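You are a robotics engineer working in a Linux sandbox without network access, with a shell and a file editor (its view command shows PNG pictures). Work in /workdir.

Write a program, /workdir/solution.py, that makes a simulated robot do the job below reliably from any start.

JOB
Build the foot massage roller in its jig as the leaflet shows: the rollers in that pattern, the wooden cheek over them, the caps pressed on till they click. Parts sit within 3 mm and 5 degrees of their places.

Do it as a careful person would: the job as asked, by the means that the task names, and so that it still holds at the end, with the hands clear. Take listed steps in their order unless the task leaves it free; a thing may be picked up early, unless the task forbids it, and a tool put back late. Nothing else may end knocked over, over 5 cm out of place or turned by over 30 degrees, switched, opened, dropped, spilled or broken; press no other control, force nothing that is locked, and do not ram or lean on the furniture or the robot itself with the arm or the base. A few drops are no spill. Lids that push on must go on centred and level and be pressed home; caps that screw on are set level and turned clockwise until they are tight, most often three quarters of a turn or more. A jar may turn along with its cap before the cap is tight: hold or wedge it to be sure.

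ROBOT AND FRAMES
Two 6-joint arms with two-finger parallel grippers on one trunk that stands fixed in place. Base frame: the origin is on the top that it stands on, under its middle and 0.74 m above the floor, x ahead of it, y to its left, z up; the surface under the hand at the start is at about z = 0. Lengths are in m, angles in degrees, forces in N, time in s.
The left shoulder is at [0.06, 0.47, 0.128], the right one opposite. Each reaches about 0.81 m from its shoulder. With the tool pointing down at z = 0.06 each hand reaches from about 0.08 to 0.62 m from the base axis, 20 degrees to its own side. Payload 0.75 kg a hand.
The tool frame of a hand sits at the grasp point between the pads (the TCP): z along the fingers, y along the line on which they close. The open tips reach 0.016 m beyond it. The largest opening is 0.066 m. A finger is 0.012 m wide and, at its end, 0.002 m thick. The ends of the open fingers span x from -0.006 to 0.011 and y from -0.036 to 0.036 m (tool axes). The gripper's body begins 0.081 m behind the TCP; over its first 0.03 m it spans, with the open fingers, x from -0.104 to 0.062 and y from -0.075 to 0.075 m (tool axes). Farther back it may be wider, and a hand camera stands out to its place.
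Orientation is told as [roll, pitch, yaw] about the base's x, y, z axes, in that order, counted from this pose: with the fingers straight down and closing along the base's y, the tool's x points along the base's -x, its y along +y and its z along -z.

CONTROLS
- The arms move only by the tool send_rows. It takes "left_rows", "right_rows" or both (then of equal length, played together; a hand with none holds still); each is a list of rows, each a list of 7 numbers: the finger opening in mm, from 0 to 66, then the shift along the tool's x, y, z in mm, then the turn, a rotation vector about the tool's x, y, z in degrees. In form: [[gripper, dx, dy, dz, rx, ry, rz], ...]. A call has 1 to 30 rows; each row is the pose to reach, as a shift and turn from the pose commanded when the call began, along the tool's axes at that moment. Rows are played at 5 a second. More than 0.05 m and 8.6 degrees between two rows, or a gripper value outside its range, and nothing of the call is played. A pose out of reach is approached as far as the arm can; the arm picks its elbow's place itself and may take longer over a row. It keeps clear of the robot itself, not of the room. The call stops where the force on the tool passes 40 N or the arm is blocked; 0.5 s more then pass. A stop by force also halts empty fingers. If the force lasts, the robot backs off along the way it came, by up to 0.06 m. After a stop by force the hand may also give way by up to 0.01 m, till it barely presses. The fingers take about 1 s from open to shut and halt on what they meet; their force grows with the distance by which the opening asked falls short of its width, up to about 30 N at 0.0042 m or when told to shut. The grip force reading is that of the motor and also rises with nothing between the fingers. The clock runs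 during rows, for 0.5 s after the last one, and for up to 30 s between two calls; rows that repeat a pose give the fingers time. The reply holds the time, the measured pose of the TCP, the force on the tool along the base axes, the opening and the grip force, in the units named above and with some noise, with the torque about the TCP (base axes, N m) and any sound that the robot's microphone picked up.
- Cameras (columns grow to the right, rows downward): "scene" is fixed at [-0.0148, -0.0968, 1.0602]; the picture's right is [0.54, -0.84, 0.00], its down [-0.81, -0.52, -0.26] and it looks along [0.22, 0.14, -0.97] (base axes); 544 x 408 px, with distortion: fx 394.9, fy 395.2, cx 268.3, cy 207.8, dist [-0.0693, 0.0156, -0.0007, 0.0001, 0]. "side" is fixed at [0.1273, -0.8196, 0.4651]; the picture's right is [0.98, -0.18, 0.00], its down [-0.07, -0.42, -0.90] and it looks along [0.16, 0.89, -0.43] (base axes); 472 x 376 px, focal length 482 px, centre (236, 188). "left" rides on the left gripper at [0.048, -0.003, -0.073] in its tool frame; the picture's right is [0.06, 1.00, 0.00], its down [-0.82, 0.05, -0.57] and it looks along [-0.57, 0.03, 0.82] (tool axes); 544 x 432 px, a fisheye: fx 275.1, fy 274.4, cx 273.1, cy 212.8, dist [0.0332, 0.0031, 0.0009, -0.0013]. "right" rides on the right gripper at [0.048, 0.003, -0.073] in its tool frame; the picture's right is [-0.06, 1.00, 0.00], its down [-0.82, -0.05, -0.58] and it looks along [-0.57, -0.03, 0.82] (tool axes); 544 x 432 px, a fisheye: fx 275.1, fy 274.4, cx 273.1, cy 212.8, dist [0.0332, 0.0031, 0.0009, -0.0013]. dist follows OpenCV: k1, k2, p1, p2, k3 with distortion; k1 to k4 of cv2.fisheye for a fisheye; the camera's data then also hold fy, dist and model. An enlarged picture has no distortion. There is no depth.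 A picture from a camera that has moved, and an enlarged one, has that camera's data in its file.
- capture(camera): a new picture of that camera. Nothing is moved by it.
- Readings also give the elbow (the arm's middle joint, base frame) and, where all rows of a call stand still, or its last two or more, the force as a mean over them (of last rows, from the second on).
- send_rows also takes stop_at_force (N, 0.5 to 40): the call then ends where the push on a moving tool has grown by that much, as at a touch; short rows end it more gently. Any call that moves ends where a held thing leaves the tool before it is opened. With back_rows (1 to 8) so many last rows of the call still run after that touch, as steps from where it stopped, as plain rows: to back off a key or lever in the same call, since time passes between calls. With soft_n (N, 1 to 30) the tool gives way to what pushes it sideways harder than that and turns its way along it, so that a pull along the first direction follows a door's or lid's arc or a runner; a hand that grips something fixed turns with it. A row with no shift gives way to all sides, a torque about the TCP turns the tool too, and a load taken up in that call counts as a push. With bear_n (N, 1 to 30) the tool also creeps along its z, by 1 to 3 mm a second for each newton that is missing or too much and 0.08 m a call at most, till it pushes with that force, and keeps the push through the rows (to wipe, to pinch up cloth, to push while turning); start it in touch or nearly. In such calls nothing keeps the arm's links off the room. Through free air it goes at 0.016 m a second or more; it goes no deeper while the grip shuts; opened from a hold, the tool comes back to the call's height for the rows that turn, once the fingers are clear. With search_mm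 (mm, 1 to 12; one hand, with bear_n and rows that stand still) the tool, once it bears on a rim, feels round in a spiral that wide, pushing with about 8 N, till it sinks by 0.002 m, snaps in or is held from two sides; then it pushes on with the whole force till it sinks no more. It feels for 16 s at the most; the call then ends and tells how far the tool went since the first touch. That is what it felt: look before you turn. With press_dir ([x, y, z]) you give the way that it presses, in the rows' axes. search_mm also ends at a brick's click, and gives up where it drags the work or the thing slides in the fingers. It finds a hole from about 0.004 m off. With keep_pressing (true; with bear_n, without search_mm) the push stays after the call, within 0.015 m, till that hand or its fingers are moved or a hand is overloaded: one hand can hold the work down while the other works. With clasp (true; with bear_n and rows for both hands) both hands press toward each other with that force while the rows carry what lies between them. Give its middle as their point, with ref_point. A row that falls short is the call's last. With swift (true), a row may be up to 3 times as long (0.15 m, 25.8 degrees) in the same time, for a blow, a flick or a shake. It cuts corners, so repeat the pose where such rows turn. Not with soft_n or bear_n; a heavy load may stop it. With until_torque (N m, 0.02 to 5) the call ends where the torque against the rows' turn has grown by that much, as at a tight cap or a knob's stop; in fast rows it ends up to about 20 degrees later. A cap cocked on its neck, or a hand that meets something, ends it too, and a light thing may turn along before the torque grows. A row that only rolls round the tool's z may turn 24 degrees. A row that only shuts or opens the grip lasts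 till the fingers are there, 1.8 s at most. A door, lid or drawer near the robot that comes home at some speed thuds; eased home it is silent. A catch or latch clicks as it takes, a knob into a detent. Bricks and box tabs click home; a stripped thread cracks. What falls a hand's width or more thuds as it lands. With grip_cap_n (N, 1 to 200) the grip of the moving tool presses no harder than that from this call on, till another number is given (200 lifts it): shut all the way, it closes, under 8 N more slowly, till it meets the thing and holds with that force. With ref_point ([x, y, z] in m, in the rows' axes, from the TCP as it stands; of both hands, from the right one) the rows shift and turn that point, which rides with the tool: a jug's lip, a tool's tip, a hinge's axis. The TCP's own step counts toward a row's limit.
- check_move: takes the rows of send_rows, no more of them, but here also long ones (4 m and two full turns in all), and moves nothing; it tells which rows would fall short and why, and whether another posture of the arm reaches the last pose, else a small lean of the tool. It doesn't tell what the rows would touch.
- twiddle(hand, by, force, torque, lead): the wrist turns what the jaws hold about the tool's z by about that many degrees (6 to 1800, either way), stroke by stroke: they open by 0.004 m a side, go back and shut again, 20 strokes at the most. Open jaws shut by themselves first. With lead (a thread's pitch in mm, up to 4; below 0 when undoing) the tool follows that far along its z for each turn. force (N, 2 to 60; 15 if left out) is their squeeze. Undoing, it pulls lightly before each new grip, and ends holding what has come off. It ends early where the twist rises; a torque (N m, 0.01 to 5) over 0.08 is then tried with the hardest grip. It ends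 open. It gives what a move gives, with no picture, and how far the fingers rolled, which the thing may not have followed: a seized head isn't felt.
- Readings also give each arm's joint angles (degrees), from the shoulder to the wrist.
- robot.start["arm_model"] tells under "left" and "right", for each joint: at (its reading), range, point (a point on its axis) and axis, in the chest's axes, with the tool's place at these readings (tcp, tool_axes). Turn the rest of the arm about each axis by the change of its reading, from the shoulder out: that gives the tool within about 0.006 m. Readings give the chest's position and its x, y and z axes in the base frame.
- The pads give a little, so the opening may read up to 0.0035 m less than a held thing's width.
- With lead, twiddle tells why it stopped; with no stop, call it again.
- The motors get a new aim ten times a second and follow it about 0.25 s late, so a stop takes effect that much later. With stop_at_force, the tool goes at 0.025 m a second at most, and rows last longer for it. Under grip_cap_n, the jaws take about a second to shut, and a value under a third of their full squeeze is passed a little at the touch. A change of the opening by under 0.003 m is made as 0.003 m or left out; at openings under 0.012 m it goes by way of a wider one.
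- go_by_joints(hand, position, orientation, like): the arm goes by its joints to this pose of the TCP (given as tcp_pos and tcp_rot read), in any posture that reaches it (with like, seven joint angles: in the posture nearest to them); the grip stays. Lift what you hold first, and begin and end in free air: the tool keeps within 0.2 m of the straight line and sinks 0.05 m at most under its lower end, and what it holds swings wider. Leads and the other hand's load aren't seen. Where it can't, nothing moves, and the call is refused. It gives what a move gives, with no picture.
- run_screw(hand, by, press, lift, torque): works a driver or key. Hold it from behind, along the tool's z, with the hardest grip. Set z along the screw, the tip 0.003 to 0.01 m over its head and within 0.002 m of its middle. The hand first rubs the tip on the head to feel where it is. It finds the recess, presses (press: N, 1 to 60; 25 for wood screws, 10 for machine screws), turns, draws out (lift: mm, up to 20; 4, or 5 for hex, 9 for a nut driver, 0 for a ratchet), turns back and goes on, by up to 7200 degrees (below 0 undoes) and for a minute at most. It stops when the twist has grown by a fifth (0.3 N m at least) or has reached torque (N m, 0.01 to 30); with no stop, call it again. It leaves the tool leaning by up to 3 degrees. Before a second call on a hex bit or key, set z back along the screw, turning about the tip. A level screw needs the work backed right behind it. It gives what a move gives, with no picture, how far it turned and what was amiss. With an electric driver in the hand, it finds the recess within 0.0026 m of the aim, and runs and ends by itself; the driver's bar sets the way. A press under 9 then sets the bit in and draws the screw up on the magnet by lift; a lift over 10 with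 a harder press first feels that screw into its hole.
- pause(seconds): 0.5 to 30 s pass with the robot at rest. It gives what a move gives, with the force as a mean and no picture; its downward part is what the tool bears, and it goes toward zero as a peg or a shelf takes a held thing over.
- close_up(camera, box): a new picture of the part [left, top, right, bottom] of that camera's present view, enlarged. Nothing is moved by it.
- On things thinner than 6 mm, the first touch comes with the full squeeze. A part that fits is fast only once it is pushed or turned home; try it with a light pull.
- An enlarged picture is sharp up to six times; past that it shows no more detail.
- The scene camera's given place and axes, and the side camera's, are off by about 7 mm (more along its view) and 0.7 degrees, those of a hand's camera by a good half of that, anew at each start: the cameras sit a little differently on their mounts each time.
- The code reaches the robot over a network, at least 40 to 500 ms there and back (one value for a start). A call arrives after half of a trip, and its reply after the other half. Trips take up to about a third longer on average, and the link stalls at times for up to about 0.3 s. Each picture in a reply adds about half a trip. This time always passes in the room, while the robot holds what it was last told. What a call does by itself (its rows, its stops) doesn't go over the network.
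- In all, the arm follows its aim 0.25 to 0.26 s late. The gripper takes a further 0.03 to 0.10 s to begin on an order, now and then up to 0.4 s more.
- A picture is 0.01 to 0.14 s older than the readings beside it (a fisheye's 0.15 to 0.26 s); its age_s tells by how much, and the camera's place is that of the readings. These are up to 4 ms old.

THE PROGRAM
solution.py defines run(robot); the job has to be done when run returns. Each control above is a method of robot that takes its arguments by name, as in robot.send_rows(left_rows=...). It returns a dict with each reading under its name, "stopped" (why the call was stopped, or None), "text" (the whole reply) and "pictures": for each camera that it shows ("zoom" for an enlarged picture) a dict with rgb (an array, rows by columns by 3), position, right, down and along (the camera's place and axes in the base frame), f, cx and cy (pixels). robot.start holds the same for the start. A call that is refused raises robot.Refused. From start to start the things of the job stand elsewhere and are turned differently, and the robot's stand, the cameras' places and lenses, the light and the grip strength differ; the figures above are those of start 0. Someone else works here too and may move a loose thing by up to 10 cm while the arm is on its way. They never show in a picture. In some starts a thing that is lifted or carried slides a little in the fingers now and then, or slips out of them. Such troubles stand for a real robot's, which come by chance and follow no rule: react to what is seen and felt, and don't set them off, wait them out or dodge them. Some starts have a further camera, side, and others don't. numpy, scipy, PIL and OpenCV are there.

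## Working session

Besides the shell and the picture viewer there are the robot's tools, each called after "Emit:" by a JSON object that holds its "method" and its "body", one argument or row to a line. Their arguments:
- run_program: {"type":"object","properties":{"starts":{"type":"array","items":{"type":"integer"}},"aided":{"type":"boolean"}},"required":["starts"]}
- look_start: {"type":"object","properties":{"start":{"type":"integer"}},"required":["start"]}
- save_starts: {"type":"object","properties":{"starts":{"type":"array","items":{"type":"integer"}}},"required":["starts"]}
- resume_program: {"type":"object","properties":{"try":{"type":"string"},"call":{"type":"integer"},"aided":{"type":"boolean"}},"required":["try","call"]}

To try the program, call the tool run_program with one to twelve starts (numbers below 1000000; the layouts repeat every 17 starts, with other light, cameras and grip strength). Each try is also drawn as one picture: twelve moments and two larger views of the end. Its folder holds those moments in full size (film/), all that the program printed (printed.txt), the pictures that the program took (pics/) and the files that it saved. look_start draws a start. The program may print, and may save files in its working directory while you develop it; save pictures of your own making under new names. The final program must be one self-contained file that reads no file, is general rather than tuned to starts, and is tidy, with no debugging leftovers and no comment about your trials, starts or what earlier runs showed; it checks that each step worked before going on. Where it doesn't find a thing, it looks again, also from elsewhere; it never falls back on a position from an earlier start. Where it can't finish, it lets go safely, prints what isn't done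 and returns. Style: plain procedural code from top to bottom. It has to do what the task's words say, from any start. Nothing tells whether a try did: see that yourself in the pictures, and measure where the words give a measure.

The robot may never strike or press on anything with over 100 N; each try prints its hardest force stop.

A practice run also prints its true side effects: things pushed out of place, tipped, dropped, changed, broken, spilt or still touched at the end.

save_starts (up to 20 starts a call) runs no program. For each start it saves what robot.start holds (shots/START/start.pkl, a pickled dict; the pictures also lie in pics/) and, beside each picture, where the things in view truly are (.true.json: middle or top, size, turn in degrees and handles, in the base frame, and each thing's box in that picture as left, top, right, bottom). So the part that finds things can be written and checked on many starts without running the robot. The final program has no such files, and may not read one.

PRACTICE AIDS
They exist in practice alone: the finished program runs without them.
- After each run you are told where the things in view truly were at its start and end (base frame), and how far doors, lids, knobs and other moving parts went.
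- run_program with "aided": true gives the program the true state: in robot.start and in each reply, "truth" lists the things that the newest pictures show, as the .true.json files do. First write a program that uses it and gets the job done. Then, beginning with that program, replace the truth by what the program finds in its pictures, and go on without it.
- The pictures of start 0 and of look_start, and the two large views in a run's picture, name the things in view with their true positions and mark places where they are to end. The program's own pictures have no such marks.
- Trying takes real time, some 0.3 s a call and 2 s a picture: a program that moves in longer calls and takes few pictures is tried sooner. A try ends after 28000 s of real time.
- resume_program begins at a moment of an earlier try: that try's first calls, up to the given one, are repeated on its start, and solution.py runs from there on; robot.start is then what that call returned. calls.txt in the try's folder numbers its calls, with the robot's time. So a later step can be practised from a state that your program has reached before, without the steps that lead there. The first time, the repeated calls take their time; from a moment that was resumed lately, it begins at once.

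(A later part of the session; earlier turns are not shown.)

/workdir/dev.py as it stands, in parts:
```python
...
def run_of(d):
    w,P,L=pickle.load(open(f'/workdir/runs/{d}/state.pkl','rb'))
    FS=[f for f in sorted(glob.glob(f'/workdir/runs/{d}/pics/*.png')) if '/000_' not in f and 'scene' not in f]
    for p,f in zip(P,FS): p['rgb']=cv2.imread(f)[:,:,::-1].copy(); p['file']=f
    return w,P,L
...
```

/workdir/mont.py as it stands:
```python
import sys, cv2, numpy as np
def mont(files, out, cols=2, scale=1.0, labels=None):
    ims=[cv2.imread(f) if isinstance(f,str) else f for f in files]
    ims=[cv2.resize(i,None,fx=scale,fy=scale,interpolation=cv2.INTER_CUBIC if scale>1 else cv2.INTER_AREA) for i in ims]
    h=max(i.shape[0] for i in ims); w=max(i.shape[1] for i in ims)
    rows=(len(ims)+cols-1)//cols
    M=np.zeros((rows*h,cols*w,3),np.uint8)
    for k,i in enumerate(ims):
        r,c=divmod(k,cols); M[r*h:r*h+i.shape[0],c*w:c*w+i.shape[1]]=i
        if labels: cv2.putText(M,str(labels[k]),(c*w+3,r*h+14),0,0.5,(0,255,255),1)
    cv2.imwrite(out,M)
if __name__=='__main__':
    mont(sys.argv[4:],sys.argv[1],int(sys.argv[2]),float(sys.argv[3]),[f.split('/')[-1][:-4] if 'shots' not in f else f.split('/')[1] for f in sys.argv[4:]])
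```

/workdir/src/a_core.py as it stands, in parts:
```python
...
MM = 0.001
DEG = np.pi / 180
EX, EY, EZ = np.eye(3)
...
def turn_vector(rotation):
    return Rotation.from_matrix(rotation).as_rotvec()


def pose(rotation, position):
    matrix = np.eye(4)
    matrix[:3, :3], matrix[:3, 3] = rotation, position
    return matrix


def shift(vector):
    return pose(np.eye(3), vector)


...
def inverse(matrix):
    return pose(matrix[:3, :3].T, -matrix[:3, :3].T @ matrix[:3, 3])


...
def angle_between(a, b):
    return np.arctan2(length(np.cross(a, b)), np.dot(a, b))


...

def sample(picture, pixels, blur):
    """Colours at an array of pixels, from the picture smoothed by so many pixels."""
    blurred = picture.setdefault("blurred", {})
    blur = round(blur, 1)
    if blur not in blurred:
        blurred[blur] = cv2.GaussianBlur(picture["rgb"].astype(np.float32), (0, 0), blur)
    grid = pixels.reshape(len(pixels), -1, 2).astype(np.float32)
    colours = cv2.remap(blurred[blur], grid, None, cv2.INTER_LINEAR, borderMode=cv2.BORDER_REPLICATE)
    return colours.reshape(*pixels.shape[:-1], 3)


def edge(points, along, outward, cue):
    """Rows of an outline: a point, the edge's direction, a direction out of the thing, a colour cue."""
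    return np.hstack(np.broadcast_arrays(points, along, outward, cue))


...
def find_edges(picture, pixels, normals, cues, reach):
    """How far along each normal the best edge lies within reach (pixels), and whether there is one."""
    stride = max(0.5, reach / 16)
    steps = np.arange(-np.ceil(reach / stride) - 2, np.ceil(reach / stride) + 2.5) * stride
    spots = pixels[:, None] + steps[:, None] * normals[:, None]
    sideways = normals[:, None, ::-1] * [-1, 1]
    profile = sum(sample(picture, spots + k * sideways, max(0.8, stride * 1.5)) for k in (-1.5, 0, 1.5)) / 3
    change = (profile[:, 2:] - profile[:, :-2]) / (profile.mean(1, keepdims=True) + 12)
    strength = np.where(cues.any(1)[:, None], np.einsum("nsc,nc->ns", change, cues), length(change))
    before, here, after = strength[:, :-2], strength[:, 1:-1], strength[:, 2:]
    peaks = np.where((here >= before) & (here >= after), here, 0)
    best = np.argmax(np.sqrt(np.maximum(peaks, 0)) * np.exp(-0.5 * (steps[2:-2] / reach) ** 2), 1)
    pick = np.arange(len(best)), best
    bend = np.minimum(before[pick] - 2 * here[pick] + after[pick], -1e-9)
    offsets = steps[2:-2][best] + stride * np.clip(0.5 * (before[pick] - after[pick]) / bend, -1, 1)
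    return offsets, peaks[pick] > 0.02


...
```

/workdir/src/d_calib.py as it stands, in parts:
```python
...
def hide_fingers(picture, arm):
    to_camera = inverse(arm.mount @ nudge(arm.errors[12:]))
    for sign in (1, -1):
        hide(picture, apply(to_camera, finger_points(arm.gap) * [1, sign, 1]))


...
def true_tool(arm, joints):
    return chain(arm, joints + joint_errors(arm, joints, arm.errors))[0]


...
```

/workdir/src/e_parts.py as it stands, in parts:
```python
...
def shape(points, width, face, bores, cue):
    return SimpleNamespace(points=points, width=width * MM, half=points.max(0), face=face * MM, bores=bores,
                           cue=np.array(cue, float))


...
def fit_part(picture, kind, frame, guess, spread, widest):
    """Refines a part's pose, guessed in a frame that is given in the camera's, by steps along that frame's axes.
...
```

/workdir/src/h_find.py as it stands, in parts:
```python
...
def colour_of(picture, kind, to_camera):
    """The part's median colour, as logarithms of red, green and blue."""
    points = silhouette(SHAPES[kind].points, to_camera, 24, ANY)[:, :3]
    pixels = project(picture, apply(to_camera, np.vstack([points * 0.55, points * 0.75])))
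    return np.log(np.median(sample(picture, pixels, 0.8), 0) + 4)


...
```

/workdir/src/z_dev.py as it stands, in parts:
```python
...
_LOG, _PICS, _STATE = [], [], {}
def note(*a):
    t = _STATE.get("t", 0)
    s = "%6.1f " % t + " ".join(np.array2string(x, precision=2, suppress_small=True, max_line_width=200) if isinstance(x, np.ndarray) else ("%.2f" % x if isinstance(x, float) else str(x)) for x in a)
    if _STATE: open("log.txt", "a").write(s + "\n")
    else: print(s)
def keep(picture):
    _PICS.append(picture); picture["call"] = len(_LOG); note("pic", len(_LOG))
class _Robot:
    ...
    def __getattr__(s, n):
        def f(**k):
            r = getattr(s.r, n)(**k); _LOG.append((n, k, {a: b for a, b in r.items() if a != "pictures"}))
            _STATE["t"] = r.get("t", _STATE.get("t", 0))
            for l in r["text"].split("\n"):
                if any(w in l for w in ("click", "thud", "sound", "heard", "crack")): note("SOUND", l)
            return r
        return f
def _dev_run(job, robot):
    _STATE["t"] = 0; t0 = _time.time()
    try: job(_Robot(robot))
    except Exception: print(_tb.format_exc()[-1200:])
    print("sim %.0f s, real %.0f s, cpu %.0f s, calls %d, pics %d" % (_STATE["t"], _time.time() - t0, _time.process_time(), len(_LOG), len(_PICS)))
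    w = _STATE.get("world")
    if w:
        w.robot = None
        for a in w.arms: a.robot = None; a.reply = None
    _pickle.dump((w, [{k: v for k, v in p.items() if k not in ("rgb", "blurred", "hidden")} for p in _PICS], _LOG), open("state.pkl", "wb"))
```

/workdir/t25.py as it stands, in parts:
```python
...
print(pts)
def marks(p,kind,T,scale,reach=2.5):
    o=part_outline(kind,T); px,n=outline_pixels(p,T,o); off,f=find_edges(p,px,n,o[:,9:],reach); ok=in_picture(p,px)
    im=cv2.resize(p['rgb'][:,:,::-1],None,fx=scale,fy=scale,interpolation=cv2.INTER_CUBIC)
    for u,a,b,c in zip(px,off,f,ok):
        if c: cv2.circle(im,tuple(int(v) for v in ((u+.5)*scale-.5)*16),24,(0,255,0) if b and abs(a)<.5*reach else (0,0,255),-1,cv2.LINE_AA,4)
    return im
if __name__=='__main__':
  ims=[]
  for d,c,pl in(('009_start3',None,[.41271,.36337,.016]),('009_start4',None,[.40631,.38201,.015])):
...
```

```bash
cd /workdir; python3 - <<'E'
s=open('src/a_core.py').read()
old=s[s.index("def sample("):s.index("def edge(")]
new='''def sample(picture, pixels, blur):
    """Colours at an array of pixels, from the picture smoothed by so many pixels."""
    grid, size = pixels.reshape(len(pixels), -1, 2), np.array(picture["rgb"].shape[1::-1])
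    low = np.clip(grid.min((0, 1)) - 3 * blur - 1, 0, size - 2).astype(int)
    high = np.clip(grid.max((0, 1)) + 3 * blur + 2, low + 2, size).astype(int)
    patch = cv2.GaussianBlur(picture["rgb"][low[1]:high[1], low[0]:high[0]].astype(np.float32), (0, 0), blur)
    colours = cv2.remap(patch, (grid - low).astype(np.float32), None, cv2.INTER_LINEAR, borderMode=cv2.BORDER_REPLICATE)
    return colours.reshape(*pixels.shape[:-1], 3)


'''
s=s.replace(old,new)
s=s.replace('''    profile = sum(sample(picture, spots + k * sideways, max(0.8, stride * 1.5)) for k in (-1.5, 0, 1.5)) / 3
''','''    strips = np.stack([spots + side * sideways for side in (-1.5, 0, 1.5)], 1)
    profile = sample(picture, strips, max(0.8, stride * 1.5)).mean(1)
''')
open('src/a_core.py','w').write(s)
s=open('src/z_dev.py').read()
s=s.replace('''    _PICS.append(picture); picture["call"] = len(_LOG); note("pic", len(_LOG))''','''    picture["call"] = len(_LOG); picture["t"] = _STATE.get("t"); picture["gap"] = picture["arm"].gap
    _PICS.append({k: v for k, v in picture.items() if k != "rgb"}); note("pic", len(_LOG))
def tag(**k): _PICS[-1].update(k)''')
s=s.replace('''            for l in r["text"].split("\\n"):
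                if any(w in l for w in ("click", "thud", "sound", "heard", "crack")): note("SOUND", l)
''','''            if r.get("heard"): note("SOUND", r["heard"])
''')
s=s.replace("pics %d\" % (","pics %d, mem %d\" % (").replace("len(_LOG), len(_PICS)))","len(_LOG), len(_PICS), __import__('resource').getrusage(0).ru_maxrss / 1e3))")
open('src/z_dev.py','w').write(s)
E
sed -i 's/^w,P,L=run_of(.009_start3.)$/if __name__!="__main__": import sys as _s; _o=_s.stdout; _s.stdout=open("\/dev\/null","w")\n&/' t25.py
python3 - <<'E'
s=open('/workdir/t25.py').read()
m=s[s.index('def marks'):s.index("if __name__=='__main__':\n  ims")]
open('/workdir/dev.py','a').write(m)
E
cat > t28.py <<'E'
from dev import *
ims=[]
for d in('009_start4','009_start3'):
    w,P,L=run_of(d); seen={}
    for p in P:
        if 'held' in p:
            kind,H=p['held']; arm=p['arm']
            frame=inverse(p['eye'])@true_tool(arm,p['joints'])@shift(H[:3,3])
            T,sh=fit_part(p,kind,frame,pose(H[:3,:3],np.zeros(3)),np.array([2*MM,.5*MM,2*MM,DEG,5*DEG,.5*DEG]),4*MM)
            ch=np.degrees(angle_between((inverse(frame)@T)[:3,2],H[:3,2]))
            if (sh<.75 or ch>5 or kind=='cap' and seen.get(kind,0)<2 or kind=='teal' and not seen.get(kind) and d[-1]=='4') and kind!='cheek':
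                seen[kind]=seen.get(kind,0)+1; print(d,kind,sh,ch); ims.append(cv2.resize(marks(p,kind,T,1,5),(400,400)))
ims=ims[:8]; ims+=[ims[0]*0]*(-len(ims)%4)
cv2.imwrite('v/a.png',np.vstack([np.hstack(ims[i:i+4]) for i in range(0,len(ims),4)]))
E
python3 t28.py
```

```text
009_start4 teal 0.8636363636363636 0.6291534557245411
009_start4 wood 0.7272727272727273 0.6299345738527626
009_start4 teal 0.5681818181818182 1.0538585880491655
009_start4 teal 0.5340909090909091 0.799483612360296
009_start4 wood 0.45454545454545453 0.1754643125274576
009_start4 wood 0.5454545454545454 3.168241211820695
009_start4 teal 0.48863636363636365 1.3712641594286177
009_start4 teal 0.5340909090909091 2.3289372510810304
009_start4 wood 0.9318181818181818 7.160559576164378
009_start4 orange 0.5340909090909091 0.543856830598697
009_start3 cap 0.8333333333333334 0.5389182022176278
009_start3 cap 0.7083333333333334 0.3572439273316546
```

View /workdir/v/a.png

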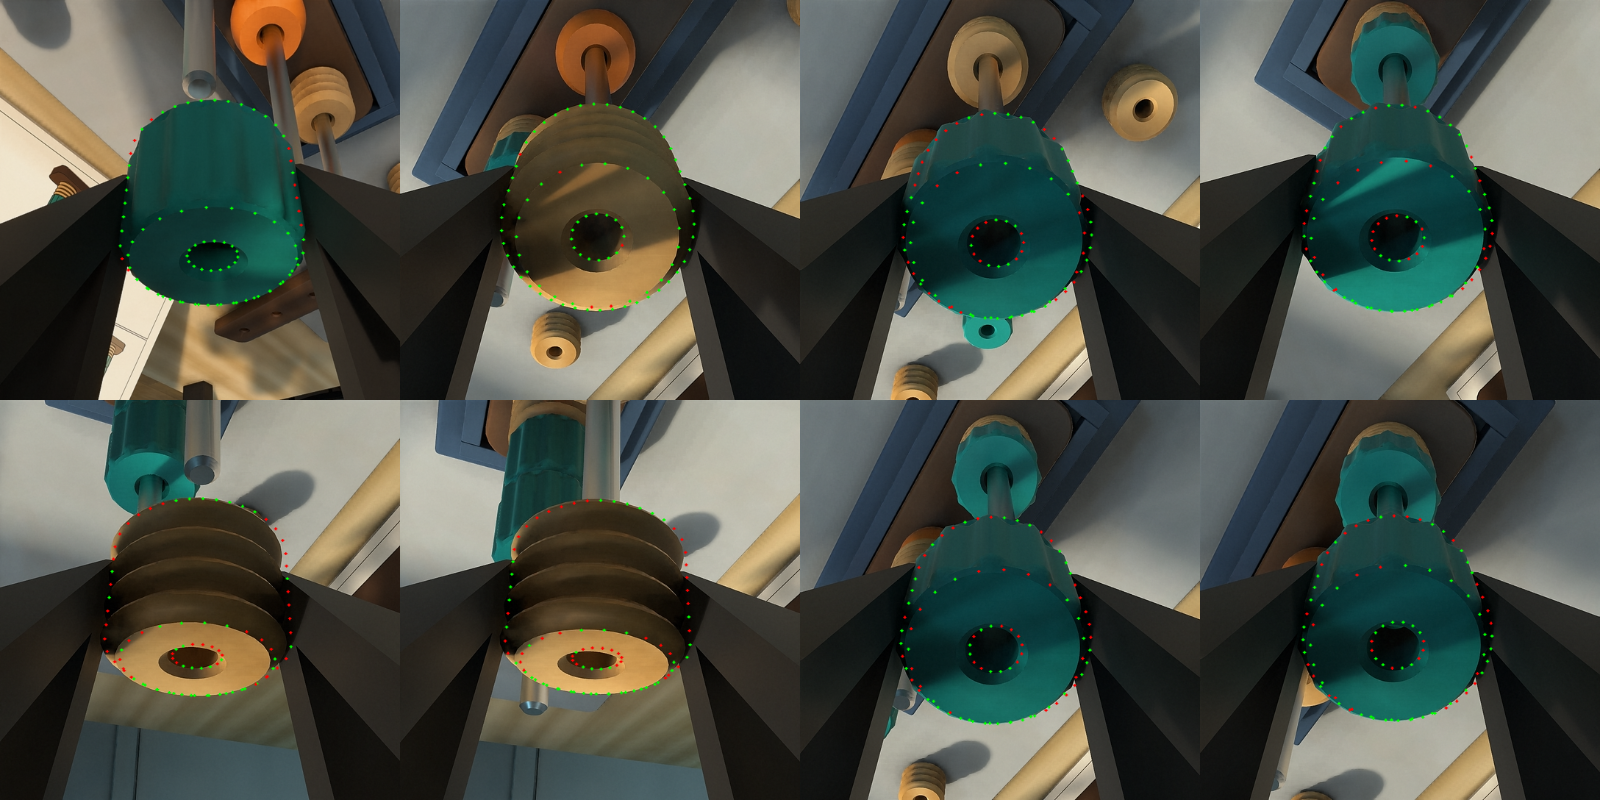

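```bash
cd /workdir; cat > t29.py <<'E'
from dev import *
for d in('009_start4','009_start3'):
    w,P,L=run_of(d); R=[]
    for p in P:
        if 'held' in p:
            kind,H=p['held']; arm=p['arm']; H=H.copy(); H[1,3]=0
            frame=inverse(p['eye'])@true_tool(arm,p['joints'])@shift(H[:3,3])
            if kind=='cap': arm.gap=.02; hide_fingers(p,arm)
            out=[]
            for sp,wd in(([2*MM,.5*MM,2*MM,DEG,5*DEG,.5*DEG],4),([3*MM,2*MM,3*MM,1.5*DEG,5*DEG,.5*DEG],4),([3*MM,2*MM,3*MM,1.5*DEG,5*DEG,.5*DEG],2.5)):
                T,sh=fit_part(p,kind,frame,pose(H[:3,:3],np.zeros(3)),np.array(sp),wd*MM); out.append(sh)
                if len(out)==2: G=inverse(frame)@T
            T,sh=fit_part(p,kind,frame,G,np.array(sp),2*MM); out.append(sh); G2=inverse(frame)@T
            R.append(out)
            print(d[-1],arm.side[0],kind,np.round(out,2),(G2[:3,3]*1e3).round(1),(turn_vector(G2[:3,:3]@H[:3,:3].T)/DEG).round(1))
    print(np.mean(R,0),np.min(R,0))
E
python3 t29.py | awk 'NR%2==1 || /^\[/'
```

```text
4 r wood [0.98 0.99 0.99 0.99] [-0.2  1.3 -1. ] [ 0.7 -0.2 -0. ]
4 r orange [0.9  0.93 0.92 0.92] [-1.   1.4  0.6] [ 0.1  0.2 -0. ]
4 r orange [0.92 0.91 0.91 0.91] [ 0.2  1.2 -0.4] [-0.  -0.1  0. ]
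4 l wood [0.84 0.94 0.94 0.94] [ 0.9 -1.7 -0. ] [ 0.1 -0.3 -0. ]
4 r teal [0.86 0.94 0.92 0.93] [0.4 1.6 0.1] [-0.1  0.6  0. ]
4 r teal [0.89 0.94 0.94 0.95] [0.  1.6 0.1] [-0.2  0.   0. ]
4 l wood [0.73 0.93 0.93 0.93] [ 0.4 -1.8 -0.6] [-0.4  0.  -0. ]
4 l teal [0.57 0.77 0.77 0.78] [ 1.3 -1.6 -1. ] [-0.8 -0.8 -0. ]
4 l teal [0.53 0.81 0.82 0.84] [ 0.7 -1.7 -0.5] [-0.5 -0.4  0. ]
4 l wood [0.45 0.89 0.89 0.86] [ 1.  -1.9  0. ] [-0.4  0.   0. ]
4 l teal [0.49 0.83 0.82 0.82] [-1.4 -1.7 -1.1] [-0.7 -0.2 -0. ]
4 r wood [0.99 0.99 0.99 0.99] [ 0.3  1.4 -1. ] [-0.4 -0.1  0. ]
4 l orange [0.53 0.84 0.84 0.83] [ 0.6 -1.9  0.2] [0.  0.1 0. ]
4 l wood [0.94 0.93 0.92 0.94] [ 0.1 -1.6 -0.7] [-0.2  0.1 -0. ]
[0.768 0.901 0.894 0.898] [0.443 0.761 0.761 0.784]
3 r wood [0.93 0.94 0.94 0.93] [0.3 0.6 0.1] [-0.4  0.3  0. ]
3 l orange [0.9  0.9  0.9  0.89] [0.3 0.7 0.5] [ 0.1  1.3 -0. ]
3 l wood [0.88 0.86 0.85 0.86] [0.3 0.5 0.3] [-0.1  0.  -0. ]
3 r teal [0.94 0.95 0.95 0.95] [-0.3  0.3  0. ] [ 0.1 -0.  -0. ]
3 r wood [0.94 0.94 0.94 0.93] [ 0.2  0.8 -0.2] [ 0.1  0.8 -0. ]
3 r wood [0.95 0.94 0.93 0.95] [-0.1  0.7 -0.3] [-0.1  0.  -0. ]
3 l teal [0.89 0.89 0.89 0.89] [0.1 0.3 0.5] [-0.1  0.1 -0. ]
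3 r teal [0.97 0.97 0.97 0.97] [-0.1  0.3  0. ] [-0.  0. -0.]
3 l wood [0.9 0.9 0.9 0.9] [0.1 0.4 0.7] [-0.1  0.1 -0. ]
3 l teal [0.82 0.86 0.86 0.86] [-0.2  0.5  0.4] [-0.4 -0.1  0. ]
3 r wood [0.94 0.94 0.94 0.94] [ 0.3  0.6 -0. ] [-0.1  0.1  0. ]
3 l orange [0.9 0.9 0.9 0.9] [-1.2  0.5  1.5] [-0.5 -0.3  0. ]
3 l wood [0.88 0.89 0.89 0.89] [-0.3  0.6 -0.2] [ 0.2  2.7 -0. ]
3 l cheek [0.73 0.74 0.75 0.76] [ 0.1  0.9 -0. ] [-0.1 -0.  -0. ]
3 r cap [0.82 0.88 0.88 0.88] [-0.1  0.5  0.1] [ 0.2  0.9 -0. ]
3 r cap [0.81 0.82 0.79 0.76] [ 0.7  0.6 -0.6] [ 0.1 -1.8 -0. ]
3 r cap [0.94 0.94 0.94 0.94] [-0.1  0.4 -0.1] [-0.2  0.5  0. ]
3 r cap [0.91 0.91 0.91 0.91] [-0.3  0.3 -0.2] [-0.   0.8  0. ]
[0.91  0.912 0.911 0.911] [0.726 0.737 0.747 0.747]
```

```bash
cd /workdir; cat > t30.py <<'E'
from dev import *
ims=[]
for d in('009_start4','009_start3'):
    w,P,L=run_of(d)
    for p in P:
        if 'slot' in p:
            kind,place=p['slot']; out=[]
            sp=np.repeat([1.5*MM,.3*DEG],3)
            T,sh=fit_part(p,kind,inverse(p['eye'])@place,np.eye(4),sp,3*MM)
            col=colour_of(p,kind,T)
            if kind not in('cheek','cap'):
              for k2 in('wood','teal','orange') if place[2,3]<.12 else ():
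                pl=shift(26*MM*EZ)@place
                T2,s2=fit_part(p,k2,inverse(p['eye'])@pl,np.eye(4),sp,3*MM); out.append(round(s2,2))
            print(d[-1],kind,round(place[2,3]*1e3),'%.2f'%sh,'neg',np.array(out),'hue %.2f %.2f'%(col[0]-col[1],col[0]-col[2]))
            if d[-1]=='3' and (len(ims)<3 or kind in('cheek','cap') or sh<.7) or sh<.62: ims.append(cv2.resize(marks(p,kind,T,1,5),(400,400)))
ims=ims[-8:]; ims+=[ims[0]*0]*(-len(ims)%4)
cv2.imwrite('v/a.png',np.vstack([np.hstack(ims[i:i+4]) for i in range(0,len(ims),4)]))
E
python3 t30.py
```

```text
4 wood 55 0.80 neg [0.18 0.05 0.19] hue 0.33 0.93
4 orange 55 0.83 neg [0.16 0.05 0.24] hue 0.72 1.91
4 wood 55 0.83 neg [0.16 0.06 0.14] hue 0.20 0.58
4 teal 81 0.80 neg [0.24 0.2  0.18] hue -1.32 -1.18
4 wood 81 0.64 neg [0.2  0.05 0.17] hue 0.21 0.62
4 teal 81 0.78 neg [0.19 0.22 0.14] hue -1.17 -1.16
4 teal 107 0.61 neg [0.18 0.23 0.19] hue -1.06 -1.00
4 wood 107 0.75 neg [0.16 0.11 0.25] hue 0.21 0.63
4 teal 107 0.61 neg [0.17 0.19 0.17] hue -1.09 -1.07
4 wood 133 0.88 neg [] hue 0.31 0.83
4 orange 133 0.77 neg [] hue 0.53 1.47
4 wood 133 0.86 neg [] hue 0.19 0.59
3 wood 55 0.83 neg [0.09 0.07 0.12] hue 0.23 0.60
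3 orange 55 0.84 neg [0.19 0.07 0.25] hue 0.52 1.36
3 wood 55 0.80 neg [0.16 0.07 0.11] hue 0.22 0.60
3 teal 81 0.80 neg [0.17 0.22 0.22] hue -1.33 -1.33
3 wood 81 0.62 neg [0.1  0.05 0.12] hue 0.26 0.69
3 teal 81 0.78 neg [0.21 0.22 0.25] hue -1.15 -1.13
3 teal 107 0.70 neg [0.24 0.24 0.19] hue -1.30 -1.30
3 wood 107 0.72 neg [0.15 0.13 0.11] hue 0.21 0.60
3 teal 107 0.64 neg [0.22 0.25 0.26] hue -1.22 -1.19
3 wood 133 0.83 neg [] hue 0.24 0.66
3 orange 133 0.80 neg [] hue 0.49 1.36
3 wood 133 0.84 neg [] hue 0.23 0.68
3 cheek 153 0.76 neg [] hue 0.24 0.49
3 cap 168 0.77 neg [] hue 0.01 -0.06
3 cap 168 0.81 neg [] hue -0.04 -0.09
3 cap 168 0.81 neg [] hue -0.01 -0.06
```

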